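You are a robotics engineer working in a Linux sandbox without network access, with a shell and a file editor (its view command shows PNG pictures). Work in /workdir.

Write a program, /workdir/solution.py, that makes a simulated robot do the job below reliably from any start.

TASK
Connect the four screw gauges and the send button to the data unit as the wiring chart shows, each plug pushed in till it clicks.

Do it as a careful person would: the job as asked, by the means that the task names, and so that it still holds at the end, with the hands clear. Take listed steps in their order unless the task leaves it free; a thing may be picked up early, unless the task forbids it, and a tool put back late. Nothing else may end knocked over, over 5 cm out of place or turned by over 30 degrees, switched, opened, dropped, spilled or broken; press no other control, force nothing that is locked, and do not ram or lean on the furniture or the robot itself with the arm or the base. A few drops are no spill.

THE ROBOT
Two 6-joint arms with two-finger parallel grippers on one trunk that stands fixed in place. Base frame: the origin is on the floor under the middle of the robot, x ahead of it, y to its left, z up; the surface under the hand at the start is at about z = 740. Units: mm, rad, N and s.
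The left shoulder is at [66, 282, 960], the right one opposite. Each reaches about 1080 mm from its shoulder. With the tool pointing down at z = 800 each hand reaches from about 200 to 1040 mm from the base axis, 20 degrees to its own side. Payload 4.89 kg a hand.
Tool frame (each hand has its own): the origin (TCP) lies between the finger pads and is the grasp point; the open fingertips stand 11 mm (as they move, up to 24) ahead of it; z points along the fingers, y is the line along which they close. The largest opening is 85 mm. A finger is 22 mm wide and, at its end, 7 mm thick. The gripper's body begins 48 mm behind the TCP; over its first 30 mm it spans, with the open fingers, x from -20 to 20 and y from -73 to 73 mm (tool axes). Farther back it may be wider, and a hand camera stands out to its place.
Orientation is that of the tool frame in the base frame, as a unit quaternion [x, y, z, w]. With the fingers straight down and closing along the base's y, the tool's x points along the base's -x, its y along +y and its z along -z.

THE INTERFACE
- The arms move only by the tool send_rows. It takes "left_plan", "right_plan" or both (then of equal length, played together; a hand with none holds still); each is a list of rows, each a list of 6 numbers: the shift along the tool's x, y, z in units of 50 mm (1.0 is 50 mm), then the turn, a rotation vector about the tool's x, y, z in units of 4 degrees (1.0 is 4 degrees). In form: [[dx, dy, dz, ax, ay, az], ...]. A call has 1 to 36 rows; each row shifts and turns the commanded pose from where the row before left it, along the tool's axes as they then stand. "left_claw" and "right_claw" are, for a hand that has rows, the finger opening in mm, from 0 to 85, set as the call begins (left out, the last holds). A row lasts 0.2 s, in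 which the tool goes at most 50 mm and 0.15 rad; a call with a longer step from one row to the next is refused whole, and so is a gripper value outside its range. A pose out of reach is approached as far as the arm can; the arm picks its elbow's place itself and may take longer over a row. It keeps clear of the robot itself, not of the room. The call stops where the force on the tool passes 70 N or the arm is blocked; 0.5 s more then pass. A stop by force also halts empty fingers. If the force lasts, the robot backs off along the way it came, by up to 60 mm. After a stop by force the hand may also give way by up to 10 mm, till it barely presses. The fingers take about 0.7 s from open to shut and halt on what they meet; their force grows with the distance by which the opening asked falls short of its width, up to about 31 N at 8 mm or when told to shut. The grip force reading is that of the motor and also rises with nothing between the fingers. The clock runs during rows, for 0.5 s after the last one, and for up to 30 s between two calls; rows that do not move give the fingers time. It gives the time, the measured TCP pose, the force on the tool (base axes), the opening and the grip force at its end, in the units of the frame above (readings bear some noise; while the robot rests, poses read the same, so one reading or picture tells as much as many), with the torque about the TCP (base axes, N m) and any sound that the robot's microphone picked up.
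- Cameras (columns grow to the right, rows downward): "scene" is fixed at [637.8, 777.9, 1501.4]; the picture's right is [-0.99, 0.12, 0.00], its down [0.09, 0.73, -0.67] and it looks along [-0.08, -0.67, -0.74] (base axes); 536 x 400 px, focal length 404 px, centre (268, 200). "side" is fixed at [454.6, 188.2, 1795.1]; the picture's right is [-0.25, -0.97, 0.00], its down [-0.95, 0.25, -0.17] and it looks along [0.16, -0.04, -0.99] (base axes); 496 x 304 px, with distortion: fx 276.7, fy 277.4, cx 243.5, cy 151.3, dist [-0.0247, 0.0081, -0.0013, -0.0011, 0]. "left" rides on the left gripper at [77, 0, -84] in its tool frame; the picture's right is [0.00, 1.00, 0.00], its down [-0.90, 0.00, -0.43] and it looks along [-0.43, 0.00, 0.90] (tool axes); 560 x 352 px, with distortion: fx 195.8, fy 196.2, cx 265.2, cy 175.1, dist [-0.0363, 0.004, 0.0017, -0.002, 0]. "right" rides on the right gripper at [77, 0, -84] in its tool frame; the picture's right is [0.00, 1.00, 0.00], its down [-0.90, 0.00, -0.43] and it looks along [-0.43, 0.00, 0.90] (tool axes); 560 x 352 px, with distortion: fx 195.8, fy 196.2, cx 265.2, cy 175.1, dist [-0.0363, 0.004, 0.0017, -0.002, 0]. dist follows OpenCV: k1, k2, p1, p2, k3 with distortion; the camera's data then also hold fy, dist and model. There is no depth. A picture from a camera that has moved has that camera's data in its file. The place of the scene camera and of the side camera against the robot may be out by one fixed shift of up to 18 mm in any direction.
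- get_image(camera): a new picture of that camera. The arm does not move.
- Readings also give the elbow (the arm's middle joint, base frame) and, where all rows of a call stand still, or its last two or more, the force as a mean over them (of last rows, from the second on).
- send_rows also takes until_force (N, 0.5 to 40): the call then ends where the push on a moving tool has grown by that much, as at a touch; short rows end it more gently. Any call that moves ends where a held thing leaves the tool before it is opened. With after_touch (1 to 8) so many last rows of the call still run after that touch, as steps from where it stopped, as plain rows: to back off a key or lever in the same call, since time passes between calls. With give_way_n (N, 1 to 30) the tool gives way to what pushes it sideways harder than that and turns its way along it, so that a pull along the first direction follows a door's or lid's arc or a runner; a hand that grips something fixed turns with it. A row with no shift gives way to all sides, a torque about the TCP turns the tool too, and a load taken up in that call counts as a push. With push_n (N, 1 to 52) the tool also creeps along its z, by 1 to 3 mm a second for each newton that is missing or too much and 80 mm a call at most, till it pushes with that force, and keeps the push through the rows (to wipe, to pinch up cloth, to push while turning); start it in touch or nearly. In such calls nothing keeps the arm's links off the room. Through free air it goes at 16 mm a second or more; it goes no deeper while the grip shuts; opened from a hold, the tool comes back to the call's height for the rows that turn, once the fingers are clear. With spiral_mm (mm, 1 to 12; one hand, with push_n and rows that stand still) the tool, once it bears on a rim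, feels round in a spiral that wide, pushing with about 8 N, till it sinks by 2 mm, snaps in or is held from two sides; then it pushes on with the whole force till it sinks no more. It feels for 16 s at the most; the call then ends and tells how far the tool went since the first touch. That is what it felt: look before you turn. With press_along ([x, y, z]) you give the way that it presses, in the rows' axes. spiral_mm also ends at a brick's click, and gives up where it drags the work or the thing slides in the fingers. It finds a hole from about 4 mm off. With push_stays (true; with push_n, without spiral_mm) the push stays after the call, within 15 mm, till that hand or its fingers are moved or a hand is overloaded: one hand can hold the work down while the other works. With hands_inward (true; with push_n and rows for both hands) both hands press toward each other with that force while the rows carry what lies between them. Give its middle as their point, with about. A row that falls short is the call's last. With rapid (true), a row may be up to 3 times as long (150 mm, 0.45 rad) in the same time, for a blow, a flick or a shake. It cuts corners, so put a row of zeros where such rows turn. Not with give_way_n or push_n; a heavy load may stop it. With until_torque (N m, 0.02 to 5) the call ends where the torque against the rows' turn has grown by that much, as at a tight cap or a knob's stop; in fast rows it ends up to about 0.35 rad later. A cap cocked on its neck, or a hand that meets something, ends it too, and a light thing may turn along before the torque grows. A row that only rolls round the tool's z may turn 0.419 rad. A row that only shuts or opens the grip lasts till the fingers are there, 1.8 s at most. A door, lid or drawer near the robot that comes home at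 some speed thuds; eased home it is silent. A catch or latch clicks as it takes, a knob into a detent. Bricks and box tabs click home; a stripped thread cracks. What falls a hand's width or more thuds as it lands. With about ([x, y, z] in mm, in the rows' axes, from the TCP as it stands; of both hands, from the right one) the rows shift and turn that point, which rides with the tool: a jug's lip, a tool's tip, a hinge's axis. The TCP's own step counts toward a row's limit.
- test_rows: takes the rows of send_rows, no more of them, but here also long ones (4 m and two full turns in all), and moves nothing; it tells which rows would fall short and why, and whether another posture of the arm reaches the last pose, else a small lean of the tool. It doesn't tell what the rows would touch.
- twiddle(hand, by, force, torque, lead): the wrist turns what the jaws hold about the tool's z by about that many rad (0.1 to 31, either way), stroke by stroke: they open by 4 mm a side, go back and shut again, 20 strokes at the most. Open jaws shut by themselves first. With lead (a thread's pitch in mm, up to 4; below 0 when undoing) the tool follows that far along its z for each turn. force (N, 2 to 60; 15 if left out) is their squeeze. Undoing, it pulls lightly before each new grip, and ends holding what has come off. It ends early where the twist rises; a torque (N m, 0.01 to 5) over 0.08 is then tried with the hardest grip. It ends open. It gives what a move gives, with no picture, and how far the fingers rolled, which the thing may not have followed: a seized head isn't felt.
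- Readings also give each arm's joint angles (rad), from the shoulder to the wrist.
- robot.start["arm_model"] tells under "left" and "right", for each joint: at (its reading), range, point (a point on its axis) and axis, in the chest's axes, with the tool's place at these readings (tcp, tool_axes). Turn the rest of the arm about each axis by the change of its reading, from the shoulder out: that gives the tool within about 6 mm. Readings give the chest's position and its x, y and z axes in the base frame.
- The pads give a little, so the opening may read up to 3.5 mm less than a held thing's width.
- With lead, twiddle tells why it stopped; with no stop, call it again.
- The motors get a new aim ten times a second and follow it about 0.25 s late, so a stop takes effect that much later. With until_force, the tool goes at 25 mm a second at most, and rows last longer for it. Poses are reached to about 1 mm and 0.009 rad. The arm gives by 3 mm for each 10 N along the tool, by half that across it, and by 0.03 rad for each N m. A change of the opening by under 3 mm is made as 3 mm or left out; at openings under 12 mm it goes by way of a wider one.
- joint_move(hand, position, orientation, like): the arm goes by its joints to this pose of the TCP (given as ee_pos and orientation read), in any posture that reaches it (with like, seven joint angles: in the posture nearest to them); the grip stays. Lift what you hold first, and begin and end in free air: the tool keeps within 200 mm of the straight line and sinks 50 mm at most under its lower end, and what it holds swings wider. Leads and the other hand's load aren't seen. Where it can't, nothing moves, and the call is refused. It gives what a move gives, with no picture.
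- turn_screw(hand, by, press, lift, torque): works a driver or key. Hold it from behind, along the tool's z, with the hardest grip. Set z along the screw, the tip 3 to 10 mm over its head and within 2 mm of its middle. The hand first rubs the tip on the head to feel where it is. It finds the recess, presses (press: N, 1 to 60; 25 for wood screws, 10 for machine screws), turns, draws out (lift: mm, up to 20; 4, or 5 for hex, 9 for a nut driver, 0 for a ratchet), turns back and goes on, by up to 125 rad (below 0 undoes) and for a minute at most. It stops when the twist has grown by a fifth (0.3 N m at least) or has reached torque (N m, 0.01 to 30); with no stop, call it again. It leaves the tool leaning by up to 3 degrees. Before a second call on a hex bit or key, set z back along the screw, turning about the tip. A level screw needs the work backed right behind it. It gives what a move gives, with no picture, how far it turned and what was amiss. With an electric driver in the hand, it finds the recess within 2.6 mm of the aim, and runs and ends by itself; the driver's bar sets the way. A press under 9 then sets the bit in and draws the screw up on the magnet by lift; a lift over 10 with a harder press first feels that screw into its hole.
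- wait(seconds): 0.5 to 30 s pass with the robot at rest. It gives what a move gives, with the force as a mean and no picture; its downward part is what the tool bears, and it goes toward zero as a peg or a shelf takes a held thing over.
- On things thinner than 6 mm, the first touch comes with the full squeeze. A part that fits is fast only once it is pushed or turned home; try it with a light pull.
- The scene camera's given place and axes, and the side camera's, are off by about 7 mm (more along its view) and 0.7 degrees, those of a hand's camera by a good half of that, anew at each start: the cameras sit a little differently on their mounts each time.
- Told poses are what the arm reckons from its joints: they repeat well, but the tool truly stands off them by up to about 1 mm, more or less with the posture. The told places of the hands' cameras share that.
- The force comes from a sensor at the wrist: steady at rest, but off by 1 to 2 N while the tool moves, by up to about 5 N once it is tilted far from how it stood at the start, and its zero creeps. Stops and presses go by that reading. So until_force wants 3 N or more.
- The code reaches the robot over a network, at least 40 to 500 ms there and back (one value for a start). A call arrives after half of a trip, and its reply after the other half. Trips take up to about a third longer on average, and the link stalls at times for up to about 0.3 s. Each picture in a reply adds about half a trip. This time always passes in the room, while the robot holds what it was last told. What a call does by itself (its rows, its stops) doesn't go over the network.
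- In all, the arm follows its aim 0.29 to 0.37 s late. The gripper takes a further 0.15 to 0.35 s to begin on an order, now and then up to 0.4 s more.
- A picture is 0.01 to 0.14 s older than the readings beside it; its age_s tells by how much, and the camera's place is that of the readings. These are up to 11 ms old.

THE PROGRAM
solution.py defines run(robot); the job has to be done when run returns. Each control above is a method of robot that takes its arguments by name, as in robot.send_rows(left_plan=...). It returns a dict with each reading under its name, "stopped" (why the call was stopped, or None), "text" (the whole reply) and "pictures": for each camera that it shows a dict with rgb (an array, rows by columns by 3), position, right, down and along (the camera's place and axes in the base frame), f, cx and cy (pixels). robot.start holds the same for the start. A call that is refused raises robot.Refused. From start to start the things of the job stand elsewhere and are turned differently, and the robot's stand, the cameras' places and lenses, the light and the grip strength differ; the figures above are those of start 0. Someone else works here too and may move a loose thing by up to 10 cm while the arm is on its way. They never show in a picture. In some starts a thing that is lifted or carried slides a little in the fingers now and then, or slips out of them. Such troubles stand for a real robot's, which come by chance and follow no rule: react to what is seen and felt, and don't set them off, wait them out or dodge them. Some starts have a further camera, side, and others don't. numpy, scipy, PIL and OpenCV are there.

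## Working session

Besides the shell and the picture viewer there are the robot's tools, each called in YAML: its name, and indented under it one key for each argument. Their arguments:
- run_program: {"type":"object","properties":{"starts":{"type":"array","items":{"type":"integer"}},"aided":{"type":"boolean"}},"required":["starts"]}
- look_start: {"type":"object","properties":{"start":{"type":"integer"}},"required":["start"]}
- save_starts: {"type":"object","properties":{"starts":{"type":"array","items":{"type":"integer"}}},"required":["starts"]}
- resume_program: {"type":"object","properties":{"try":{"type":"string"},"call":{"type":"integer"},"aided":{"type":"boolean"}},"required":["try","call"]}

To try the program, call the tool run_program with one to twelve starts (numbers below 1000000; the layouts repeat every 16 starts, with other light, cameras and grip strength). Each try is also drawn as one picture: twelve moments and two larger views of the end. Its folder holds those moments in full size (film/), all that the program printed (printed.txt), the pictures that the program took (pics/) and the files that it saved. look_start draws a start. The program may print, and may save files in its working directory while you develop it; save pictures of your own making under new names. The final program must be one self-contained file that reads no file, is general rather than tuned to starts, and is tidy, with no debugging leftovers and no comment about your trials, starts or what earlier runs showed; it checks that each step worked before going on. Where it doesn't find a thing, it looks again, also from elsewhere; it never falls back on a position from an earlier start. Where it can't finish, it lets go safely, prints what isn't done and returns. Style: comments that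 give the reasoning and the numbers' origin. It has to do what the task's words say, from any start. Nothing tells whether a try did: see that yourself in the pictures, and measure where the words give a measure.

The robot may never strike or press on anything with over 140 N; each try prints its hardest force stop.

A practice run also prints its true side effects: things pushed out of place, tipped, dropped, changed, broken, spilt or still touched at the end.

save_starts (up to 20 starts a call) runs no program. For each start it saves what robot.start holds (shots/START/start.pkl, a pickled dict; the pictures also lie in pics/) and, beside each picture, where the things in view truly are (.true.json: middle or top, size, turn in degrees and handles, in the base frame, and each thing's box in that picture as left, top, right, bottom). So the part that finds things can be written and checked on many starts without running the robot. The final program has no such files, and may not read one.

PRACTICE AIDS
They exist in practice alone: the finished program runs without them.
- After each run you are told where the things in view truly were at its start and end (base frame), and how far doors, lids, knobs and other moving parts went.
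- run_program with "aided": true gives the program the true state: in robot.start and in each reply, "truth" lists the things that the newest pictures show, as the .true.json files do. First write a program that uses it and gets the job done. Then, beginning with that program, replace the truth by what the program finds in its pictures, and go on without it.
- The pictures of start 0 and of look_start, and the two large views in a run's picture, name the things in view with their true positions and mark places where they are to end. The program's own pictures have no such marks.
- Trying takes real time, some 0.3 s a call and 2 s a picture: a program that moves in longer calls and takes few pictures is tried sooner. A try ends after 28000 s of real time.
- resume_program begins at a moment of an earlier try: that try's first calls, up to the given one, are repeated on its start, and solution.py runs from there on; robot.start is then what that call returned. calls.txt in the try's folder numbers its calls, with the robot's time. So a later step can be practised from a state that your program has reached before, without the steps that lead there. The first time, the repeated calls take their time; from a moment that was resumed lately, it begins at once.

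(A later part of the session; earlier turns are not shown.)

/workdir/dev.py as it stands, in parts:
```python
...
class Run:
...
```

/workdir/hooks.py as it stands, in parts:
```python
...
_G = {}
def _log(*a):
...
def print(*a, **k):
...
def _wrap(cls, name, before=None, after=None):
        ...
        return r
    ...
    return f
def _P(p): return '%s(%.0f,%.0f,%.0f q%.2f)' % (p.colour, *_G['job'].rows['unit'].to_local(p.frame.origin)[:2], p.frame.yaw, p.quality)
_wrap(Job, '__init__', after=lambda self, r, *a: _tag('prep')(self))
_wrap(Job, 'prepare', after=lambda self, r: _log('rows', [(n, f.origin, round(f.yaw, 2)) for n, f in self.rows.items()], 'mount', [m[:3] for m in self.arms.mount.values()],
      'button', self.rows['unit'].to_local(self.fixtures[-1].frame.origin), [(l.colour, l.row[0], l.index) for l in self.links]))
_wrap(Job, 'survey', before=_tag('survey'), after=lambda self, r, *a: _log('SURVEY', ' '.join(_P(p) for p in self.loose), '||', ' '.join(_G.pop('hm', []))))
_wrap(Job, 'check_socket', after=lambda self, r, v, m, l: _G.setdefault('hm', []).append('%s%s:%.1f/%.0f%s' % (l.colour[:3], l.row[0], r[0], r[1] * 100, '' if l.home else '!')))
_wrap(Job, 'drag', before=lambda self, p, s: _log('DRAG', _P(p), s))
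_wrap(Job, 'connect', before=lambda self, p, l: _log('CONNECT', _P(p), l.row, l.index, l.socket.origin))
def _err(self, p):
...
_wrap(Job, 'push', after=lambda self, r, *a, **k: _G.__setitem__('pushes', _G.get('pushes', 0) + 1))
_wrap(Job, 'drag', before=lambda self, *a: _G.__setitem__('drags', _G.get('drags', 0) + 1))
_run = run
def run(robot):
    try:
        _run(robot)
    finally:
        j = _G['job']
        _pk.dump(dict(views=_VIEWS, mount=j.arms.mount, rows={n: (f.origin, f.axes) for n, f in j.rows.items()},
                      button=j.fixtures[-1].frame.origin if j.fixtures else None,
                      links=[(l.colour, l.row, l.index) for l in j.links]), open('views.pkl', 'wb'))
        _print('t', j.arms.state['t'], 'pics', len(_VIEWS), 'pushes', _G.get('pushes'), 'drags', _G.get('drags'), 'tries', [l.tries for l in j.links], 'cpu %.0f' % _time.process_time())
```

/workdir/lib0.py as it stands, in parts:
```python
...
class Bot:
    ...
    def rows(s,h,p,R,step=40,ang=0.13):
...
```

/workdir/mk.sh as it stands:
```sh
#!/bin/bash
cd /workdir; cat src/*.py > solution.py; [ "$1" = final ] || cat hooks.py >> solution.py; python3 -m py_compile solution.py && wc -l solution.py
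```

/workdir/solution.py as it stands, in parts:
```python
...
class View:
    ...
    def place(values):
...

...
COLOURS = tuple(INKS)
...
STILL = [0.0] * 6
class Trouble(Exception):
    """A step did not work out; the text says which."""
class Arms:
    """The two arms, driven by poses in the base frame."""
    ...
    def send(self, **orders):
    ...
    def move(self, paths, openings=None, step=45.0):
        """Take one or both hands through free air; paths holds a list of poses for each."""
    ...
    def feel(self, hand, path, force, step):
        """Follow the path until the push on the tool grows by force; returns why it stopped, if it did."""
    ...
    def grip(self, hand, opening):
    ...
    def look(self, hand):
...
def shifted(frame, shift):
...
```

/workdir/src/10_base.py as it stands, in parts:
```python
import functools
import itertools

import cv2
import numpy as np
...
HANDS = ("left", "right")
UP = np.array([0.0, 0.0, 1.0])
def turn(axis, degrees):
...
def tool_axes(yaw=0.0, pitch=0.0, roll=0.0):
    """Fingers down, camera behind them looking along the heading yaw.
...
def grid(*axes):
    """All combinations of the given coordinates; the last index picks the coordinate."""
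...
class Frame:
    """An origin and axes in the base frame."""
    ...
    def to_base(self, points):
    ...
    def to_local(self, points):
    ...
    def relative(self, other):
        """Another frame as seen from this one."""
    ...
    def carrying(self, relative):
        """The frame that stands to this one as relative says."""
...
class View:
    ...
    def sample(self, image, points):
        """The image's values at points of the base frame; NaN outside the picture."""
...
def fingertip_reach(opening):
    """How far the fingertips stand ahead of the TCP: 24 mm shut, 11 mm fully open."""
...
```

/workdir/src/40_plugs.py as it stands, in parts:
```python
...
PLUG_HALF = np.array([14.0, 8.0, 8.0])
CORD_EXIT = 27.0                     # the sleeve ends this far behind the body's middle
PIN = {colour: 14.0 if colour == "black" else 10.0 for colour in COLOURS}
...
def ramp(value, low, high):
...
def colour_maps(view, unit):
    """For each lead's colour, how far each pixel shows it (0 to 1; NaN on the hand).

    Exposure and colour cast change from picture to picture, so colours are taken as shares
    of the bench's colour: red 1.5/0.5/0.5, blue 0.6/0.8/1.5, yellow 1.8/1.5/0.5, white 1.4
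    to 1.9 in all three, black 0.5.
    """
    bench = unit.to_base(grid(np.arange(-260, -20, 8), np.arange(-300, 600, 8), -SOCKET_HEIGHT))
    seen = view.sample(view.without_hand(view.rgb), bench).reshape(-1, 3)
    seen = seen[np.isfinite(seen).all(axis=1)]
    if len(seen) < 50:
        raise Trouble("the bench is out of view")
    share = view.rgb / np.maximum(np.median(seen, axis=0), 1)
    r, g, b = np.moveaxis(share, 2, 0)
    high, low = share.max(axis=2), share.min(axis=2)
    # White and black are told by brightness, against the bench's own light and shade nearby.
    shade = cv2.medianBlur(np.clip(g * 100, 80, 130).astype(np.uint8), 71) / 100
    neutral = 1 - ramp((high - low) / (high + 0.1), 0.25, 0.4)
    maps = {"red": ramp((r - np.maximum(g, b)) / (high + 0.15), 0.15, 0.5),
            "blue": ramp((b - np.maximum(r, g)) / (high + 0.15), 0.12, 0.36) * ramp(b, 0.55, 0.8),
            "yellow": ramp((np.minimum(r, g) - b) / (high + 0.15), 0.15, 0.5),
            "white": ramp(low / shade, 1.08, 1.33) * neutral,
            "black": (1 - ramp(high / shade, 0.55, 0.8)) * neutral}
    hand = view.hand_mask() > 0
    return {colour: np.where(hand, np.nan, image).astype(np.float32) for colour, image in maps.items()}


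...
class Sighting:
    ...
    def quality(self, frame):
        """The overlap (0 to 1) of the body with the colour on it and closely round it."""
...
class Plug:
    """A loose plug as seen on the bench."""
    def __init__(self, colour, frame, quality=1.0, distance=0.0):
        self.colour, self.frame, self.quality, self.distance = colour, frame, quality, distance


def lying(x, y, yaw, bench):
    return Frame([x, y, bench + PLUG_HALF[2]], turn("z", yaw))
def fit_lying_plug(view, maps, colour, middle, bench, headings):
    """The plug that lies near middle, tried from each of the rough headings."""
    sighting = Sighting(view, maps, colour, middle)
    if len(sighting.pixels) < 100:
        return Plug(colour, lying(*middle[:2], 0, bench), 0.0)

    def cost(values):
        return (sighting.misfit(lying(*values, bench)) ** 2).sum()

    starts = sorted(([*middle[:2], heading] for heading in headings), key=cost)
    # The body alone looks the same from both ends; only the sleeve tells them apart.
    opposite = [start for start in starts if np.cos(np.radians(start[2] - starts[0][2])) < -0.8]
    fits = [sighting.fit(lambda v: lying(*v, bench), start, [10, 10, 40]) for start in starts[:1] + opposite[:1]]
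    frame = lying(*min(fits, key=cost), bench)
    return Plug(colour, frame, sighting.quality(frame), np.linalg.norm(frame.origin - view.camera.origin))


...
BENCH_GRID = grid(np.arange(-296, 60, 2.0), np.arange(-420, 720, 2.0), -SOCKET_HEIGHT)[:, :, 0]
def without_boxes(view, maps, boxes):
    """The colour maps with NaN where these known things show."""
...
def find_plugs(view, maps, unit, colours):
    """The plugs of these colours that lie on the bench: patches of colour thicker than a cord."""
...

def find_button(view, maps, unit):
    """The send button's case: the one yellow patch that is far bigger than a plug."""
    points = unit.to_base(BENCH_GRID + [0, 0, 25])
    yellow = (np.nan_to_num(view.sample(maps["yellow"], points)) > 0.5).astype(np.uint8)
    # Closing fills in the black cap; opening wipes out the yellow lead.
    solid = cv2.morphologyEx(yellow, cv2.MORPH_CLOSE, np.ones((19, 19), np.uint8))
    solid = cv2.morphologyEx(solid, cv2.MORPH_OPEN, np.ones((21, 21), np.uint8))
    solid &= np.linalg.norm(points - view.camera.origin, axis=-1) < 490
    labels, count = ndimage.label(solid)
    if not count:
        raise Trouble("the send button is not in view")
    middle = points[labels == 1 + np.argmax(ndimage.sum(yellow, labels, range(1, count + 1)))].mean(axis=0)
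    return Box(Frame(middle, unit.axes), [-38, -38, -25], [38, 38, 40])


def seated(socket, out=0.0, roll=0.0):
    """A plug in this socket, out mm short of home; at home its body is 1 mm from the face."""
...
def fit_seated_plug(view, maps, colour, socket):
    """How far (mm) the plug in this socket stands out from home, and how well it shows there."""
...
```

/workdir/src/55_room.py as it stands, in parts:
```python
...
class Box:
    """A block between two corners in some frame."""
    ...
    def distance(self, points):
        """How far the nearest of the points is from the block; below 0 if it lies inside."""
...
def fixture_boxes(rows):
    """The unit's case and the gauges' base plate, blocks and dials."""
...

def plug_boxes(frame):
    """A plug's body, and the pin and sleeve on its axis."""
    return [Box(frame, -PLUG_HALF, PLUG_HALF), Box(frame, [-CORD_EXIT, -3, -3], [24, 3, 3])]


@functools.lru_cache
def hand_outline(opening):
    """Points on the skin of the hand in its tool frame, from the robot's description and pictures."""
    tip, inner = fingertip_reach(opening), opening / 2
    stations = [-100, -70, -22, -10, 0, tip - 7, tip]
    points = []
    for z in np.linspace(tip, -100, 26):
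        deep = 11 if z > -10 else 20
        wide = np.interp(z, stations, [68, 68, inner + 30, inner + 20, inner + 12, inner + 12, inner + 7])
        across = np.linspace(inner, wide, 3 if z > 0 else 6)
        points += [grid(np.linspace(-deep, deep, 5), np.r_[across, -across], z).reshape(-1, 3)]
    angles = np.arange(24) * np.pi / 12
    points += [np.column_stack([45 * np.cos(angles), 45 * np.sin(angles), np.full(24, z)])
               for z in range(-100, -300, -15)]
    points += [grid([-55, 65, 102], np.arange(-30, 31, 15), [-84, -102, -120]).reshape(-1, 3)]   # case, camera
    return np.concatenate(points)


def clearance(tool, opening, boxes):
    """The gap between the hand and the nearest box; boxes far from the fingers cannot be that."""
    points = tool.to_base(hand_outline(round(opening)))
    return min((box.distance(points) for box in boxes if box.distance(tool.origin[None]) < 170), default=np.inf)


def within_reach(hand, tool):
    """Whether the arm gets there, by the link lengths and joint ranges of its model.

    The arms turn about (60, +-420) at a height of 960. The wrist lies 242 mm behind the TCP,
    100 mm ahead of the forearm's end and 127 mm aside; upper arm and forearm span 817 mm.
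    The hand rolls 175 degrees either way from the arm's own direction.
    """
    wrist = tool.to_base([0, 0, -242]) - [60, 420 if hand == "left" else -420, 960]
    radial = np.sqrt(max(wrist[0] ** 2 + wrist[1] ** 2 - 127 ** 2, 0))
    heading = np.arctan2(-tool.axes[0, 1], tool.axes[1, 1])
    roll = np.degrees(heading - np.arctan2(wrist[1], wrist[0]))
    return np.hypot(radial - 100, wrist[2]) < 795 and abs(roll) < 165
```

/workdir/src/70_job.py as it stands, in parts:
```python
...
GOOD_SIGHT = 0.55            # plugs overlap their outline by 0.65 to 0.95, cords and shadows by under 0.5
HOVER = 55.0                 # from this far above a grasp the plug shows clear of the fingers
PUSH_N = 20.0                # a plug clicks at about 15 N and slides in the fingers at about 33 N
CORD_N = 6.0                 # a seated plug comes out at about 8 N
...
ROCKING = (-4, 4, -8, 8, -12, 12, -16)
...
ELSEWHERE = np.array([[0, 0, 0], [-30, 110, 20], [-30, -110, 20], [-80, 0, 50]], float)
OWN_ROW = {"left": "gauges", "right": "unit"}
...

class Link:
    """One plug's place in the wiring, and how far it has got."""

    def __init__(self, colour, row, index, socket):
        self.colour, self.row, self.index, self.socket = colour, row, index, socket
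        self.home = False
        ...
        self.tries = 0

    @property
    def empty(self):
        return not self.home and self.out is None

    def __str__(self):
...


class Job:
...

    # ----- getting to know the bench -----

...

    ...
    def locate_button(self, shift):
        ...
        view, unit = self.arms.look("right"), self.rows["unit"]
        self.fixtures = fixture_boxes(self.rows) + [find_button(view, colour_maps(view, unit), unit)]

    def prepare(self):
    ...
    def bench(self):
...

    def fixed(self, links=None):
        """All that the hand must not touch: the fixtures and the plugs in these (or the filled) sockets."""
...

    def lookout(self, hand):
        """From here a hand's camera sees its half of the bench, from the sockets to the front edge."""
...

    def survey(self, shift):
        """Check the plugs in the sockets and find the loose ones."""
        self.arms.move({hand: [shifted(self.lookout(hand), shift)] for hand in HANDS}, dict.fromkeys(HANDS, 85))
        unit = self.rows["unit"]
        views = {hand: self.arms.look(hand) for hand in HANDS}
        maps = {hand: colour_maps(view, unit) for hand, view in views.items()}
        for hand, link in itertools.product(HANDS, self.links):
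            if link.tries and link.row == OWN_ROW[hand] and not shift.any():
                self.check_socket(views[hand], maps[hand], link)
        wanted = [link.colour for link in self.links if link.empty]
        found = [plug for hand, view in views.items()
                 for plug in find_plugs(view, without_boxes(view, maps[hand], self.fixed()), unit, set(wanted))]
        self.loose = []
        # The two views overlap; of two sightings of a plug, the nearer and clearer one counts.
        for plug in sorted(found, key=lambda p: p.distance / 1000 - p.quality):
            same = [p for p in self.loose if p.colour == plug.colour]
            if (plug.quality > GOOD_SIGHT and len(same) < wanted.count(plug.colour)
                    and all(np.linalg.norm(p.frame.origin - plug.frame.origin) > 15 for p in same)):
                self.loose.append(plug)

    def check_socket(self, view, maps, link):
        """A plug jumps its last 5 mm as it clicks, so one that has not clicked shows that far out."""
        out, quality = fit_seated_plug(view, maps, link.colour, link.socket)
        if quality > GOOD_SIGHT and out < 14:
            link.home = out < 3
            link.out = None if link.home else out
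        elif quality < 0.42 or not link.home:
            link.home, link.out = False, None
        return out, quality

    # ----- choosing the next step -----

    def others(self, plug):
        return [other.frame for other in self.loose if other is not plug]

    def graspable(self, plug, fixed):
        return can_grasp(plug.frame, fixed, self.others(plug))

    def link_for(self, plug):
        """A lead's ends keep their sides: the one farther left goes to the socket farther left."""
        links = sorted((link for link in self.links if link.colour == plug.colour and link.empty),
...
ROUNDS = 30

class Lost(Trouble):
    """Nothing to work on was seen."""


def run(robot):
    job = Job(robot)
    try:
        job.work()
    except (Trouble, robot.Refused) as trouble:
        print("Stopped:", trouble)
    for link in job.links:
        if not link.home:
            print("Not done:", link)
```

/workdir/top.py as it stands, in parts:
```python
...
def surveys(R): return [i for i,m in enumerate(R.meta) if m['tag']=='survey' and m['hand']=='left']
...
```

```bash
cd /workdir && mkdir -p old && cp -r src old/src_014 && cp hooks.py old/hooks_014.py && python3 - <<'E'
import re
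p='src/10_base.py';s=open(p).read()
s=s.replace("import functools\nimport itertools\n","import functools\nimport itertools\nfrom typing import NamedTuple\n")
s=s.replace('''    @property
    def yaw(self):''','''    def shifted(self, shift):
        return Frame(self.origin + shift, self.axes)

    @property
    def yaw(self):''')
open(p,'w').write(s)

p='src/55_room.py';s=open(p).read()
a=s.index('@functools.lru_cache');b=s.index('def within_reach')
s=s[:a]+'''@functools.lru_cache
def hand_outline(opening):
    """Points on the skin of the hand in its tool frame, from the robot's description and pictures."""
    tip, inner = fingertip_reach(opening), opening / 2
    stations = [-100, -70, -24, -10, 0, tip - 7, tip]
    widths = [62, 66, inner + 31, inner + 20, inner + 12, inner + 10, inner + 7]
    points = []
    for z in np.linspace(tip, -100, 26):
        # The pads are 22 mm wide, the inner links 40 mm and the outer links 28 mm.
        for y in np.linspace(inner, np.interp(z, stations, widths), 3 if z > 0 else 6):
            deep = 11 if z > -10 else 20 if y < inner + 25 else 14
            points += [grid(np.linspace(-deep, deep, 5), [y, -y], z).reshape(-1, 3)]
    angles = np.arange(24) * np.pi / 12
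    points += [np.column_stack([45 * np.cos(angles), 45 * np.sin(angles), np.full(24, z)])
               for z in range(-100, -300, -15)]
    points += [grid([-55, 65, 102], np.arange(-30, 31, 15), [-84, -102, -120]).reshape(-1, 3)]   # case, camera
    return np.concatenate(points)


def clearance(tool, opening, boxes):
    """The gap between the hand and the nearest box; boxes far from the fingers cannot be that."""
    points = tool.to_base(hand_outline(round(opening)))
    return min((box.distance(points) for box in boxes if box.distance(tool.origin[None]) < 140), default=np.inf)


'''+s[b:]
open(p,'w').write(s)

p='src/40_plugs.py';s=open(p).read()
s=s.replace('''        self.colour, self.frame, self.quality, self.distance = colour, frame, quality, distance
''','''        self.colour, self.frame, self.quality, self.distance = colour, frame, quality, distance
        self.under = set()       # the colours of the cords that lie on top of it
        self.link = None         # its place in the wiring
''')
s=s.replace('''    return Plug(colour, frame, sighting.quality(frame), np.linalg.norm(frame.origin - view.camera.origin))
''','''    plug = Plug(colour, frame, sighting.quality(frame), np.linalg.norm(frame.origin - view.camera.origin))
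    # A cord across the plug's back hides a fifth of it or more.
    back = frame.to_base(grid(np.arange(-11, 12, 2), np.arange(-5, 6, 2), PLUG_HALF[2]))
    plug.under = {c for c in COLOURS if c != colour and np.nan_to_num(view.sample(maps[c], back)).mean() > 0.1}
    return plug
''')
s=s.replace('''def find_button(''','''def find_cords(view, maps, unit):
    """For each colour, the points of the bench that its lead covers."""
    points = unit.to_base(BENCH_GRID + [0, 0, 3])
    near = np.linalg.norm(points - view.camera.origin, axis=-1) < 420
    return {colour: points[near & (np.nan_to_num(view.sample(maps[colour], points)) > 0.6)] for colour in COLOURS}


def find_button(''')
open(p,'w').write(s)
E
cat > src/60_plan.py <<'E'


# ---------------------------------------------------------------------------
# Ways to take a plug
# ---------------------------------------------------------------------------
PLUG_WIDTH = 2 * PLUG_HALF[1]
HOVER = 60.0                 # from this far back along the fingers the plug shows clear of them
CORD_CLEAR = 5.5             # fingertips this high above the bench pass over a 4.5 mm cord


def withdrawn(tool, distance):
    return tool.shifted(-distance * tool.axes[:, 2])


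class Grasp(NamedTuple):
    """The pads on a plug's sides, along mm ahead of its middle, with the hand leaning (degrees)."""
    pitch: float
    roll: float = 0.0
    along: float = -2.0

    @property
    def steep(self):
        """Rolling lifts one finger, until at 27 degrees it reaches only 3 mm down the plug's side."""
        return abs(self.roll) > 15

    @property
    def opening(self):
        """3 to 4.5 mm of play a side: enough for the aim, and little enough to keep other cords out."""
        return 22.0 if self.steep else 25.0

    def pose(self, plug, tips=1.5):
        """The tool pose with the fingertips' lowest corner tips above the bench."""
        axes = tool_axes(plug.yaw, self.pitch, self.roll)
        corner = np.abs(axes[2, :2]) @ [11, self.opening / 2 + 7]
        depth = (PLUG_HALF[2] - tips - corner) / -axes[2, 2]
        return withdrawn(Frame(plug.to_base([self.along, 0, 0]), axes), fingertip_reach(PLUG_WIDTH) - depth)

    def fits(self, plug, boxes, margin=2.0):
        """Whether the open hand gets down to the plug between these boxes."""
        pose = self.pose(plug)
        return all(clearance(withdrawn(pose, back), self.opening, boxes) > margin for back in (0, 20, 45, 75))


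def both_ways(angles):
    return [sign * angle for angle in angles for sign in (1, -1)]


# A pitch of 20 degrees keeps the hand off the sockets' face and the gauges' dials while it pushes
# a plug in. Its knuckles stand out 66 mm, so beside that face it has to roll away from it.
UPRIGHT = Grasp(20)
FIRM_GRASPS = [UPRIGHT] + [Grasp(20, roll) for roll in both_ways([5, 10])]
# These hold a plug well enough to lay it somewhere else.
LIGHT_GRASPS = [Grasp(pitch, roll, along) for along in (0, 8, -8) for pitch, roll in
                [(0, roll) for roll in [0] + both_ways([7, 13, 17, 21, 24, 27])]
                + list(itertools.product(both_ways([30]), [0] + both_ways([10])))]


def first_fitting(grasps, plug, boxes, margin=2.0):
    return next((grasp for grasp in grasps if grasp.fits(plug, boxes, margin)), None)


# ---------------------------------------------------------------------------
# Choosing the order
# ---------------------------------------------------------------------------
CORD_LENGTH = {"red": 460, "blue": 480, "yellow": 340, "white": 360, "black": 230}
# What stands in the way of taking a plug, weighed: a cord on top of it gets between the
# fingers and is wound up as the plug turns, and without room for the hand it cannot be taken.
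COVERED, NO_ROOM = 1.0, 3.0


def cord_course(one, other, stiffness):
    """A cubic curve between two plugs that leaves each along its axis, and its length."""
    t = np.linspace(0, 1, 60)[:, None]
    near, far = [-CORD_EXIT, 0, 0], [-CORD_EXIT - stiffness, 0, 0]
    points = ((1 - t) ** 3 * one.to_base(near) + 3 * t * (1 - t) ** 2 * one.to_base(far)
              + 3 * t ** 2 * (1 - t) * other.to_base(far) + t ** 3 * other.to_base(near))
    return points, np.linalg.norm(np.diff(points, axis=0), axis=1).sum()


def trailing(leader, follower, length):
    """Where a lead's other plug ends up: a cord that falls short drags it along its own axis."""
    for _ in range(50):
        if cord_course(leader, follower, 110)[1] < length:
            break
        follower = follower.shifted(-6 * follower.axes[:, 0])
    return follower


def slack_course(one, other, length):
    """The course of a cord of that length; slack bows it out. It is right to about 25 mm."""
    for stiffness in range(20, 260, 10):
        points, used = cord_course(one, other, stiffness)
        if used > length:
            break
    return points


def nearness(points, plug, full, none):
    """1 if any of the points lies within full mm of the plug's middle, down to 0 at none mm."""
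    return 1 - ramp(np.linalg.norm(points[:, :2] - plug.origin[:2], axis=1).min(initial=none), full, none)


class Outlook:
    """How hard the loose plugs will be to take, depending on the order in which they go in.

    A connected lead arches out over the bench, and a seated plug juts out over it. places holds
    each loose plug's frame, anchors the fixed ends of each lead, and cords the leads as seen.
    """

    def __init__(self, places, anchors, cords, fixed, row):
        self.places, self.anchors, self.cords, self.fixed, self.row = places, anchors, cords, fixed, row
        self.ends = {colour: frozenset(p for p in places if p.colour == colour) for colour in COLOURS}
        for name in ("lead", "way_to_take", "obstacle", "best_order"):
            setattr(self, name, functools.lru_cache(None)(getattr(self, name)))

    def lead(self, colour, done):
        """The frames of a lead's plugs and its cord's course, once the plugs in done are seated."""
        frames = {p: seated(p.link.socket) if p in done else self.places[p] for p in self.ends[colour]}
        moved = [p for p, frame in frames.items() if frame is not p.frame]
        if not moved or len(frames) + len(self.anchors[colour]) < 2:
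            return frames, None
        for plug in frames.keys() - moved:
            frames[plug] = trailing(frames[moved[0]], plug.frame, CORD_LENGTH[colour])
        return frames, slack_course(*frames.values(), *self.anchors[colour], CORD_LENGTH[colour])

    def way_to_take(self, plug, done):
        """The plug's frame, the grasp that the fixed things leave room for, and the cost of that."""
        frame = self.lead(plug.colour, done)[0][plug]
        grasp = first_fitting(FIRM_GRASPS + LIGHT_GRASPS, frame, self.fixed)
        if grasp in FIRM_GRASPS:
            return frame, grasp, abs(grasp.roll) / 40
        return frame, grasp or UPRIGHT, NO_ROOM if grasp else 2 * NO_ROOM

    def obstacle(self, plug, done, colour, others_done):
        """How much the lead of that colour is in the way of the plug."""
        frame, grasp, _ = self.way_to_take(plug, done)
        frames, course = self.lead(colour, others_done)
        boxes = [box for other, place in frames.items() for box in plug_boxes(place)
                 if other is not plug and np.linalg.norm(place.origin - frame.origin) < 130]
        if boxes and not grasp.fits(frame, boxes):
            return NO_ROOM
        if colour == plug.colour:
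            return 0.0
        if course is not None:
            return COVERED * nearness(course, frame, 12, 42)
        if frame is plug.frame and colour in plug.under:
            return COVERED
        return 0.3 * COVERED * nearness(self.cords[colour], frame, 12, 26)

    def hindrance(self, plug, done):
        own = done & self.ends[plug.colour]
        return self.way_to_take(plug, own)[2] + sum(self.obstacle(plug, own, colour, done & ends)
                                                    for colour, ends in self.ends.items())

    def best_order(self, done=frozenset()):
        """The least cost of seating the other plugs, and their order, each with its hindrance."""
        choices = []
        for plug in self.places.keys() - done:
            cost, order = self.best_order(done | {plug})
            hindrance = self.hindrance(plug, done)
            # Other things equal, near plugs go first: the cord of a far one sweeps over them.
            early = -self.row.to_local(self.places[plug].origin)[0] * len(order) / 5000
            choices.append((cost + hindrance + early, [(plug, hindrance)] + order))
        return min(choices, key=lambda choice: choice[0], default=(0.0, []))
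E
python3 - <<'E'
p='/workdir/src/70_job.py';s=open(p).read()
import re
a=s.index('    def survey(self')
s=s[:a]+'''    def survey(self, shift):
        """Check the plugs in the sockets and find the loose ones."""
        self.arms.move({hand: [self.lookout(hand).shifted(shift)] for hand in HANDS}, dict.fromkeys(HANDS, 85))
        unit = self.rows["unit"]
        views = {hand: self.arms.look(hand) for hand in HANDS}
        maps = {hand: colour_maps(view, unit) for hand, view in views.items()}
        for hand, link in itertools.product(HANDS, self.links):
            if link.tries and link.row == OWN_ROW[hand] and not shift.any():
                link.note(*fit_seated_plug(views[hand], maps[hand], link.colour, link.socket))
        wanted = [link.colour for link in self.links if link.empty]
        found, cords = [], []
        for hand, view in views.items():
            bench_only = without_boxes(view, maps[hand], self.fixed())
            found += find_plugs(view, bench_only, unit, set(wanted))
            cords.append(find_cords(view, bench_only, unit))
        self.cords = {colour: np.concatenate([seen[colour] for seen in cords]) for colour in COLOURS}
        self.loose = []
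        # The two views overlap; of two sightings of a plug, the nearer and clearer one counts.
        for plug in sorted(found, key=lambda p: p.distance / 1000 - p.quality):
            same = [p for p in self.loose if p.colour == plug.colour]
            if (plug.quality > GOOD_SIGHT and len(same) < wanted.count(plug.colour)
                    and all(np.linalg.norm(p.frame.origin - plug.frame.origin) > 15 for p in same)):
                self.loose.append(plug)
        for plug in self.loose:
            plug.link = self.link_for(plug)

    def link_for(self, plug):
        """A lead's ends keep their sides: the one farther left goes to the socket farther left."""
        links = sorted((link for link in self.links if link.colour == plug.colour and link.empty),
                       key=lambda link: link.socket.origin[1])
        ends = sorted((p for p in self.loose if p.colour == plug.colour), key=lambda p: p.frame.origin[1])
        if len(ends) == len(links):
            return links[ends.index(plug)]
        return links[-1] if plug.frame.axes[1, 0] > 0 else links[0]

    # ----- choosing the next step -----

    def in_the_way(self, plug):
        """All that the hand must not touch while it handles this plug."""
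        return self.fixed() + [box for other in self.loose if other is not plug for box in plug_boxes(other.frame)]

    def anchors(self, colour):
        """The fixed ends of a lead: its seated plugs, or for a lead with one plug the button's case."""
        links = [link for link in self.links if link.colour == colour]
        return [seated(link.socket) for link in links if not link.empty] + [self.button.frame] * (len(links) == 1)

    def outlook(self, changes=()):
        places = {**{plug: plug.frame for plug in self.loose}, **dict(changes)}
        anchors = {colour: self.anchors(colour) for colour in COLOURS}
        return Outlook(places, anchors, self.cords, self.fixed(), self.rows["unit"])

    def grasp_for(self, plug, grasps):
        """The first grasp that fits, and one that has not failed on this plug if there is one."""
        boxes = self.in_the_way(plug)
        return first_fitting(sorted(grasps, key=plug.link.failed.count), plug.frame, boxes)

    def free_spots(self, plug, start, grasp):
        """The places, nearest first, to which the plug can be shifted and where it can be taken firmly."""
        unit, fixed, boxes = self.rows["unit"], self.fixed(), self.in_the_way(plug)
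        shifts = grid(np.arange(-165, 31, 15), np.arange(-75, 76, 25), 0).reshape(-1, 3) @ unit.axes.T
        for shift in sorted(shifts, key=np.linalg.norm):
            spot = start.shifted(shift)
            lifted = withdrawn(grasp.pose(start), LIFT)
            if (unit.to_local(spot.origin)[0] > -250          # 40 mm short of the bench's edge
                    and all(cord_course(spot, end, 60)[1] < CORD_LENGTH[plug.colour] for end in self.anchors(plug.colour))
                    and all(box.distance(spot.to_base(PLUG_AXIS)) > 10 for box in boxes)
                    and UPRIGHT.fits(spot, boxes, 6) and grasp.fits(spot, boxes, 4)
                    and all(clearance(lifted.shifted(part * shift), PLUG_WIDTH, fixed) > 2 for part in (0.2, 0.45, 0.7))):
                yield spot

    def try_to_shift(self, plug, cost):
        """Lay the plug somewhere else if that makes the rest of the job clearly cheaper than cost."""
        grasp = self.grasp_for(plug, FIRM_GRASPS + LIGHT_GRASPS)
        if grasp is None or plug.link.shifts >= MOST_SHIFTS:
            return False
        # Far shifts drag the cord over other things, so 100 mm count as a third of a covered plug.
        costs = {spot: self.outlook({plug: spot}).best_order()[0] + np.linalg.norm(spot.origin - plug.frame.origin) / 300
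                 for spot in self.free_spots(plug, plug.frame, grasp)}
        if min(costs.values(), default=cost) > cost - 0.2:
            return False
        self.shift(plug, grasp, min(costs, key=costs.get))
        return True

    def step(self):
        for link in self.links:
            if link.needs_push:
                return self.push_again(link)
        cost, order = self.outlook().best_order()
        hindered = [plug for plug, hindrance in order if hindrance > 0.7 * COVERED]
        beside = [plug for plug, _ in order if plug not in hindered
                  and any(np.linalg.norm(plug.frame.origin - other.frame.origin) < 70 for other in hindered)]
        if any(self.try_to_shift(plug, cost) for plug in hindered + beside):
            return None
        for plug, _ in order:
            grasp = self.grasp_for(plug, FIRM_GRASPS)
            if grasp:
                return self.connect(plug, grasp)
        raise Lost("no plug shows that can be taken")

    # ----- handling plugs -----

    def approach(self, poses, opening):
        """Take a hand that reaches all the poses to just above the first, and the other one well aside."""
        middle = np.mean([row.origin[1] for row in self.rows.values()])
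        hands = [hand for hand in (HANDS if poses[-1].origin[1] > middle else HANDS[::-1])
                 if all(within_reach(hand, pose) for pose in poses)]
        if not hands:
            raise Trouble("neither hand reaches the plug and its place")
        hand, other = hands[0], HANDS[hands[0] == "left"]
        rest, sides = self.lookout(other), [pose.origin[1] for pose in poses]
        y = max(rest.origin[1], max(sides) + 400) if other == "left" else min(rest.origin[1], min(sides) - 400)
        parked = Frame([min(rest.origin[0], 600), y, rest.origin[2] + 30], rest.axes)
        self.arms.move({hand: [withdrawn(poses[0], HOVER)], other: [parked]}, {hand: opening})
        return hand

    def look_closely(self, hand, plug):
        """Measure the plug anew from just above it; it may have been moved in the meantime."""
        view = self.arms.look(hand)
        maps = without_boxes(view, colour_maps(view, self.rows["unit"]), self.fixed())
        fresh = fit_lying_plug(view, maps, plug.colour, plug.frame.origin, self.bench, [plug.frame.yaw])
        if fresh.quality < GOOD_SIGHT or np.linalg.norm(fresh.frame.origin - plug.frame.origin) > 10:
            raise Trouble(f"the {plug.colour} plug is not where it was seen")
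        plug.frame, plug.quality = fresh.frame, fresh.quality

    def close_on_plug(self, hand):
        self.arms.grip(hand, 0)
        return self.holds_plug(hand)

    def holds_plug(self, hand):
        """A plug alone reads 16 mm; with a cord beside it, or askew, it reads more."""
        return abs(self.arms.opening(hand) - PLUG_WIDTH) < 1.2

    def pick(self, hand, plug, grasp):
        """Grip the plug; returns the tool's pose in the plug's frame."""
        self.look_closely(hand, plug)
        plug.link.failed.append(grasp)
        self.arms.move({hand: [withdrawn(grasp.pose(plug.frame), 24)]})
        for tips in (0.5,) if grasp.steep else (1.5, CORD_CLEAR):
            pose = grasp.pose(plug.frame, tips)
            if self.arms.feel(hand, [pose], 4, step=2.0):
                if tips + self.arms.tool(hand).origin[2] - pose.origin[2] > CORD_CLEAR + 2:
                    raise Trouble(f"the fingers met something on top of the {plug.colour} plug")
                self.arms.move({hand: [withdrawn(self.arms.tool(hand), 1.2)]})
            if self.close_on_plug(hand):
                plug.link.failed.clear()
                # The pads turn the plug square to themselves, which stands it on its edge.
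                rise = PLUG_HALF[2] * (np.sqrt(2) * np.sin(np.radians(45 + abs(grasp.roll))) - 1)
                square = Frame(plug.frame.origin + rise * UP, plug.frame.axes @ turn("x", grasp.roll))
                return square.relative(self.arms.tool(hand))
            self.arms.grip(hand, grasp.opening)
        raise Trouble(f"the fingers did not close on the {plug.colour} plug alone")

    def carry(self, hand, path):
        """Take the held plug along these tool poses, without pulling on a cord."""
        stopped = self.arms.feel(hand, path, CORD_N, step=5.0)
        if not self.holds_plug(hand):
            raise Trouble("the plug slipped out of the fingers")
        if stopped:
            raise Trouble("the plug or its cord met something on the way")

    def lower(self, hand, height):
        """Bring the tool down to that height, or until the plug in it rests on something."""
        tool = self.arms.tool(hand)
        self.arms.feel(hand, [tool.shifted((height - tool.origin[2]) * UP)], 4, step=3.0)

    def let_go(self, hand):
        self.arms.grip(hand, max(self.arms.opening(hand) + 6, UPRIGHT.opening))
        self.arms.move({hand: [withdrawn(self.arms.tool(hand), HOVER)]}, step=20.0)

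    def shift(self, plug, grasp, spot):
        """Lay the plug on that spot without turning it, so that no cord is wound round the fingers."""
        plug.link.shifts += 1
        hand = self.approach([grasp.pose(plug.frame), grasp.pose(spot)], grasp.opening)
        try:
            self.pick(hand, plug, grasp)
            start = self.arms.tool(hand)
            goal = start.shifted(spot.origin - plug.frame.origin)
            try:
                self.carry(hand, [withdrawn(start, LIFT), goal.shifted(LIFT * UP)])
            finally:
                self.lower(hand, start.origin[2] + 0.5)
        finally:
            self.let_go(hand)

    def held(self, hand, hold):
        """Where the plug in this hand is."""
        return self.arms.tool(hand).carrying(hold.relative(Frame(np.zeros(3), np.eye(3))))

    def push(self, hand, link, rows, **how):
        along = self.arms.tool(hand).axes.T @ link.socket.axes[:, 0]
        self.arms.send(**{hand + "_plan": [STILL] * rows}, push_n=PUSH_N, press_along=along.tolist(), **how)
        return self.arms.clicked

    def push_and_rock(self, hand, hold, link):
        """Push the plug straight in; if it sticks, rock it about its pin under the push. True on the click."""
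        if self.push(hand, link, 10):
            return True
        start = self.held(hand, hold)
        pin = np.array([PLUG_HALF[0] + PIN[link.colour] - 3, 0, 0])
        fixed = self.fixed(but=link)
        for angle in ROCKING:
            axes = start.axes @ turn("y", angle)
            tool = Frame(self.held(hand, hold).to_base(pin) - axes @ pin, axes).carrying(hold)
            if self.holds_plug(hand) and clearance(tool.shifted(5 * axes[:, 0]), PLUG_WIDTH, fixed) > 1:
                self.arms.move({hand: [tool]})
                if self.arms.clicked or self.push(hand, link, 4):
                    return True
        return False

    def back_out(self, hand, link, distance):
        self.arms.move({hand: [self.arms.tool(hand).shifted(-distance * link.socket.axes[:, 0])]}, step=5.0)

    def insert(self, hand, hold, link):
        """The socket's funnel takes the pin from 2.5 mm off; from farther it has to be felt for."""
        before = seated(link.socket, PIN[link.colour] + 4).carrying(hold)
        self.arms.feel(hand, [before], CORD_N, step=5.0)
        clicked = self.push_and_rock(hand, hold, link)
        if not clicked and self.holds_plug(hand):
            self.back_out(hand, link, 15)
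            self.arms.move({hand: [before]}, step=5.0)
            clicked = self.push(hand, link, 3, spiral_mm=7) or self.push_and_rock(hand, hold, link)
        if not clicked:
            self.back_out(hand, link, 25)
            raise Trouble(f"the {link.colour} plug did not click")
        # The click may have come at the very end of a push; one more makes sure of the full depth.
        self.push(hand, link, 3)
        link.pushed_home()

    def put_down(self, hand, hold, plug):
        """Lay the held plug on the nearest place where it can be taken up afresh."""
        here = self.held(hand, hold)
        below = lying(*here.origin[:2], here.yaw, self.bench)
        spot = next(self.free_spots(plug, below, UPRIGHT), below)
        self.arms.feel(hand, [spot.shifted(here.origin - below.origin).carrying(hold)], CORD_N, step=4.0)
        self.lower(hand, spot.carrying(hold).origin[2] + 1)

    def connect(self, plug, grasp):
        link = plug.link
        link.tries += 1
        hand = self.approach([grasp.pose(plug.frame), UPRIGHT.pose(seated(link.socket))], grasp.opening)
        hold = None
        try:
            hold = self.pick(hand, plug, grasp)
            # The plug rises along the fingers, toward its cord, and passes just over the seated ones.
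            above = seated(link.socket, 40).shifted(30 * UP).carrying(hold)
            self.carry(hand, [withdrawn(self.arms.tool(hand), 70), above])
            self.insert(hand, hold, link)
        finally:
            if hold and link.empty and self.holds_plug(hand):
                self.put_down(hand, hold, plug)
            self.let_go(hand)

    def push_again(self, link):
        """Take hold of a plug that stands out of its socket and push it home."""
        link.tries += 1
        plug = Plug(link.colour, seated(link.socket, link.out))
        pose = UPRIGHT.pose(plug.frame)
        hand = self.approach([pose], UPRIGHT.opening + 4)
        hold = plug.frame.relative(pose)
        try:
            if self.arms.feel(hand, [pose], 4, step=3.0) or not self.close_on_plug(hand):
                raise Trouble(f"the fingers did not get round the {link.colour} plug")
            if link.home or self.push_and_rock(hand, hold, link):
                self.push(hand, link, 5)
                link.pushed_home()
            else:
                self.back_out(hand, link, 30)
                link.out = None
                self.put_down(hand, hold, plug)
        finally:
            self.let_go(hand)

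    def clear_hands(self):
        """Let go with any hand that is still down among the things, and raise it."""
        for hand in HANDS:
            if self.arms.tool(hand).origin[2] < self.bench + 65:
                self.let_go(hand)

    def work(self):
        self.prepare()
        lost = 0
        for _ in range(ROUNDS):
            try:
                self.clear_hands()
                self.survey(ELSEWHERE[lost % len(ELSEWHERE)])
                if all(link.home and not link.needs_push for link in self.links):
                    return
                self.step()
                lost = 0
            except Trouble as trouble:
                print(f"Trying again, as {trouble}.")
                lost = lost + 1 if isinstance(trouble, Lost) else 0
                if lost > len(ELSEWHERE):
                    raise


def run(robot):
    job = Job(robot)
    try:
        job.work()
    except (Trouble, robot.Refused) as trouble:
        print("Stopped:", trouble)
    for link in job.links:
        if not link.home:
            print("Not done:", link)
'''
a=s.index('class Link');b=s.index('    # ----- getting to know')
s=s[:a]+'''class Lost(Trouble):
    """Nothing to work on was seen."""


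class Link:
    """One plug's place in the wiring, and how far it has got."""

    def __init__(self, colour, row, index, socket):
        self.colour, self.row, self.index, self.socket = colour, row, index, socket
        self.out = None          # mm that the plug shows short of home; None for an empty socket
        self.home = False
        self.rest = None         # what out read right after the last push
        self.pushes = self.tries = self.shifts = 0
        self.failed = []         # the grasps that did not get hold of the loose plug

    @property
    def empty(self):
        return self.out is None

    def pushed_home(self):
        self.home, self.out, self.rest = True, 0.0, None
        self.pushes += 1

    def note(self, out, quality):
        """Take in a look at the socket. A plug jumps its last 5 mm as it clicks."""
        if quality > GOOD_SIGHT and out < 14:
            self.out, self.home = out, out < 3.5 and self.pushes > 0
            self.rest = out if self.rest is None else self.rest
        elif quality < 0.42 or not self.home:
            self.out, self.home = None, False

    @property
    def needs_push(self):
        """A tug on its cord can leave a plug a little way out, so each one that looks so is pushed again.

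        A reading is up to 2 mm off, but repeats to 0.5 mm.
        """
        if not self.home or self.rest is None:
            return not self.home and not self.empty
        return self.pushes < 4 and (self.out > self.rest + 1.0 or (self.pushes == 1 and self.out > 1.5))

    def __str__(self):
        return f"{self.colour} plug into socket {self.index + 1} from the left of the {self.row}"


class Job:
    def __init__(self, robot):
        self.arms = Arms(robot)
        self.rows, self.links, self.button = {}, [], None
        self.loose, self.cords = [], {}

'''+s[b:]
s=s.replace("self.fixtures = fixture_boxes(self.rows) + [find_button(view, colour_maps(view, unit), unit)]","self.button = find_button(view, colour_maps(view, unit), unit)")
a=s.index('    def fixed(self');b=s.index('    def lookout')
s=s[:a]+'''    def fixed(self, but=None):
        """The things that stand fast: the fixtures and the plugs in the sockets."""
        return fixture_boxes(self.rows) + [self.button] + [
            box for link in self.links if not link.empty and link is not but
            for box in plug_boxes(seated(link.socket, link.out))]

'''+s[b:]
s=s.replace("HOVER = 55.0                 # from this far above a grasp the plug shows clear of the fingers\n","LIFT = 20.0                  # a plug lifted this far passes over the other loose ones\nMOST_SHIFTS = 4              # for one plug\nROUNDS = 45                  # nine plugs, each perhaps shifted first, and ample retries\n")
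s=re.sub(r"shifted\((pose|self\.lookout\([^)]*\)|self\.rows\[name\]), ",r"\1.shifted(",s)
open(p,'w').write(s)
p='/workdir/src/55_room.py';s=open(p).read()
s=s.replace('def plug_boxes(frame):','PLUG_AXIS = grid(np.arange(-24, 25, 6), 0, 0).reshape(-1, 3)\n\n\ndef plug_boxes(frame):')
open(p,'w').write(s)
p='/workdir/hooks.py';s=open(p).read()
s=s.replace("self.fixtures[-1].frame.origin","self.button.frame.origin").replace("j.fixtures[-1].frame.origin if j.fixtures","j.button.frame.origin if j.button")
s=s.replace("_wrap(Job, 'check_socket', after=lambda self, r, v, m, l: _G.setdefault('hm', []).append('%s%s:%.1f/%.0f%s' % (l.colour[:3], l.row[0], r[0], r[1] * 100, '' if l.home else '!')))",
"_wrap(Link, 'note', after=lambda l, _, *r: _G.setdefault('hm', []).append('%s%s:%.1f/%.0f%s' % (l.colour[:3], l.row[0], r[0], r[1] * 100, '' if l.home else '!')))")
s=s.replace("_wrap(Job, 'drag', before=lambda self, p, s: _log('DRAG', _P(p), s))","_wrap(Job, 'shift', before=lambda self, p, g, s: _log('SHIFT', _P(p), tuple(g), 'to', self.rows['unit'].to_local(s.origin)[:2]))")
s=s.replace("before=lambda self, p, l: _log('CONNECT', _P(p), l.row, l.index, l.socket.origin)","before=lambda self, p, g: _log('CONNECT', _P(p), p.link.row, p.link.index, tuple(g))")
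s=s.replace("_wrap(Job, 'drag', before=lambda self, *a: _G","_wrap(Job, 'shift', before=lambda self, *a: _G").replace("'drags'","'shifts'")
s=s.replace("def _P(p): return '%s(%.0f,%.0f,%.0f q%.2f)' % (p.colour, *_G['job'].rows['unit'].to_local(p.frame.origin)[:2], p.frame.yaw, p.quality)",
"def _P(p): return '%s(%.0f,%.0f,%.0f q%.2f%s)' % (p.colour, *_G['job'].rows['unit'].to_local(p.frame.origin)[:2], p.frame.yaw, p.quality, ' under ' + ','.join(p.under) if p.under else '')")
s=s.replace("_run = run","""def _order(self):
    c, o = self.outlook().best_order()
    _log('   order %.1f' % c, ' '.join('%s%s:%.1f' % (p.colour[:3], p.link.row[0], h) for p, h in o))
_wrap(Job, 'step', before=_order)
_run = run""")
open(p,'w').write(s)
E
grep -n "shifted(" src/70_job.py | grep -v "\.shifted(" ; ./mk.sh && python3 -m pyflakes solution.py 2>/dev/null | head
```

```text
1445 solution.py
```

```bash
cd /workdir && cat > offline.py <<'E'
from top import *
class FakeArms:
    def __init__(s,R,i): s.R,s.i=R,i
    def move(s,*a,**k): pass
    def look(s,h): return s.R[s.i+(h=='right')]
def job_at(R,i):
    j=Job.__new__(Job);j.arms=FakeArms(R,i);j.rows=R.rows
    j.links=[Link(l.colour,l.row,l.index,l.socket) for l in R.links]
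    j.button=Box(Frame(R.d['button'],R.U.axes),[-38,-38,-25],[38,38,40])
    for l,h in zip(j.links,R.meta[i]['home']):
        if h: l.tries=1;l.pushed_home()
    j.survey(np.zeros(3));return j
def P(j,p): return '%s(%.0f,%.0f,%.0f%s)'%(p.colour[:3],*j.rows['unit'].to_local(p.frame.origin)[:2],p.frame.yaw,' under '+','.join(p.under) if p.under else '')
if __name__=='__main__':
  for r in sys.argv[1:]:
    r,_,n=r.partition(':');R=Run(r);j=job_at(R,surveys(R)[int(n or 0)])
    print(r,' '.join(P(j,p) for p in j.loose))
    def sh(p,g,s):
        print('  SHIFT',P(j,p),tuple(g),R.U.to_local(s.origin)[:2]);p.frame=s;p.link.shifts+=1
    class Done(Exception): pass
    def cn(p,g): raise Done
    j.shift=sh;j.connect=cn
    try:
        while 1:
            t=time.time();c,o=j.outlook().best_order();t1=time.time()-t
            print('  order %.1f'%c,' '.join('%s%s:%.1f'%(p.colour[:3],p.link.row[0],h) for p,h in o),'(%.2fs)'%t1);t=time.time();j.step();print('  %.1fs'%(time.time()-t))
    except Done: pass
E
nproc; for k in 0 1 2 3 4 5; do OMP_NUM_THREADS=1 python3 offline.py 014_start$k > /tmp/o$k 2>&1 & done; wait; cat /tmp/o[0-5]
```

```text
2
014_start0 yel(-216,369,88) yel(-235,-20,-93) red(-171,-28,-91) red(-160,481,89) blu(-77,-44,-88) blu(-79,485,89) bla(-125,-143,84) whi(-59,338,92) whi(-24,-70,-80)
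  order 4.2 whiu:3.2 blau:0.0 whig:0.4 bluu:0.0 blug:0.0 redg:0.0 redu:0.0 yelg:0.0 yelu:0.0 (1.34s)
  SHIFT whi(-24,-70,-80) (0, 27, 0) [ -68.52 -120.42]
  17.9s
  order 1.1 whiu:0.0 blau:0.0 whig:0.4 bluu:0.0 blug:0.0 redg:0.0 redu:0.0 yelg:0.0 yelu:0.0 (0.61s)
014_start1 yel(-230,45,-93 under red) yel(-242,433,96 under red) red(-154,327,82) red(-229,-176,-98) blu(-73,444,85) blu(-67,-83,-87) bla(-145,-131,90) whi(-114,-30,-97) whi(-38,368,88)
  order 4.4 whig:3.0 blug:0.0 whiu:0.3 bluu:0.4 blau:0.0 redg:0.0 redu:0.0 yelu:0.0 yelg:0.0 (0.80s)
  SHIFT whi(-38,368,88) (0, -17, 0) [-113.08  443.28]
  25.3s
  order 1.6 whig:0.0 blug:0.0 whiu:0.3 bluu:0.4 blau:0.0 redg:0.0 redu:0.0 yelu:0.0 yelg:0.0 (0.40s)
014_start2 yel(-242,433,94) yel(-219,43,-87 under red) red(-66,31,-86) red(-95,540,93) blu(-69,425,93) blu(-27,-104,-84) bla(-117,-117,96) whi(-114,449,91) whi(-102,39,-86)
  order 4.5 whiu:0.1 bluu:3.0 whig:0.0 blau:0.0 blug:0.2 redu:0.6 redg:0.0 yelu:0.0 yelg:0.0 (1.44s)
  SHIFT blu(-27,-104,-84) (0, 24, 0) [-176.91 -128.99]
  29.5s
  order 1.5 blau:0.0 whiu:0.0 whig:0.0 blug:0.2 redu:0.6 redg:0.0 bluu:0.0 yelu:0.0 yelg:0.0 (0.49s)
014_start3 yel(-212,-102,-92 under red) yel(-199,288,89 under red) red(-152,321,87) red(-174,-188,-92) blu(-86,-63,-92) whi(-241,-63,-132) bla(-120,-106,89) blu(-54,466,85) whi(-108,316,81)
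  order 1.1 whig:0.2 blug:0.1 bluu:0.0 blau:0.0 redu:0.0 redg:0.0 yelu:0.0 yelg:0.0 whiu:0.0 (0.56s)
014_start4 yel(-218,300,86) yel(-250,-88,-95) red(-163,-125,-91) red(-155,385,89) blu(-61,418,88) blu(-58,-112,-87) whi(-104,412,89) bla(-105,-111,88) whi(-103,2,-88)
  order 1.3 whiu:0.2 whig:0.0 bluu:0.2 blug:0.1 blau:0.0 redg:0.0 redu:0.0 yelg:0.0 yelu:0.0 (1.68s)
014_start5 yel(-253,329,95) red(-160,537,102) blu(-67,-39,-93) red(-49,38,-77) yel(-222,-60,-85) bla(-125,-150,86) blu(-31,489,85) whi(-55,348,86) whi(-24,-63,-82)
  order 10.4 whiu:3.2 whig:0.2 blug:3.0 bluu:3.1 blau:0.0 redu:0.4 redg:0.0 yelu:0.0 yelg:0.0 (0.71s)
  SHIFT whi(-24,-63,-82) (0, 24, 0) [-114.42  -87.6 ]
  27.3s
  order 4.3 whig:0.2 blug:3.0 bluu:0.1 redu:0.4 whiu:0.0 blau:0.0 redg:0.0 yelu:0.0 yelg:0.0 (0.52s)
  SHIFT blu(-31,489,85) (0, -13, 0) [-90.81 489.04]
  15.4s
  order 1.2 bluu:0.1 whig:0.1 redu:0.4 blug:0.0 whiu:0.0 blau:0.0 redg:0.0 yelu:0.0 yelg:0.0 (0.41s)
```

```bash
cd /workdir && python3 - <<'E'
p='src/40_plugs.py';s=open(p).read()
s=s.replace('''    maps = {"red": ramp((r - np.maximum(g, b)) / (high + 0.15), 0.15, 0.5),''','''    yellow = ramp((np.minimum(r, g) - b) / (high + 0.15), 0.15, 0.5)
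    maps = {"red": ramp((r - np.maximum(g, b)) / (high + 0.15), 0.15, 0.5) * (1 - yellow),''')
s=s.replace('''"yellow": ramp((np.minimum(r, g) - b) / (high + 0.15), 0.15, 0.5),''','''"yellow": yellow,''')
open(p,'w').write(s)
p='src/70_job.py';s=open(p).read()
s=s.replace("so 100 mm count as a third of a covered plug","so 100 mm count as half a covered plug").replace("plug.frame.origin) / 300","plug.frame.origin) / 200")
open(p,'w').write(s)
E
cat > /tmp/u.py <<'E'
from offline import *
for k in map(int,sys.argv[1:]):
    R=Run(f'014_start{k}')
    for n,i in enumerate(surveys(R)):
        j=job_at(R,i);u=[P(j,p) for p in j.loose if p.under]
        if u or len(j.loose)!=sum(l.empty for l in j.links): print(k,n,R.meta[i]['t'],u,len(j.loose),sum(l.empty for l in j.links))
E
export PYTHONPATH=/workdir OMP_NUM_THREADS=1; python3 /tmp/u.py 0 1 2 & python3 /tmp/u.py 3 4 5; wait; ./mk.sh
```

```text
1446 solution.pyTraceback (most recent call last):
  File "/tmp/u.py", line 1, in <module>
    from offline import *
  File "/workdir/offline.py", line 1, in <module>
    from top import *
  File "/workdir/top.py", line 1, in <module>
    from dev import *
  File "/workdir/dev.py", line 1, in <module>
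    import glob,json,pickle,cv2,time,sys,numpy as np
ModuleNotFoundError: No module named 'cv2'
Traceback (most recent call last):
  File "/tmp/u.py", line 1, in <module>
    from offline import *
  File "/workdir/offline.py", line 1, in <module>
    from top import *
  File "/workdir/top.py", line 1, in <module>
    from dev import *
  File "/workdir/dev.py", line 1, in <module>
    import glob,json,pickle,cv2,time,sys,numpy as np
ModuleNotFoundError: No module named 'cv2'
```

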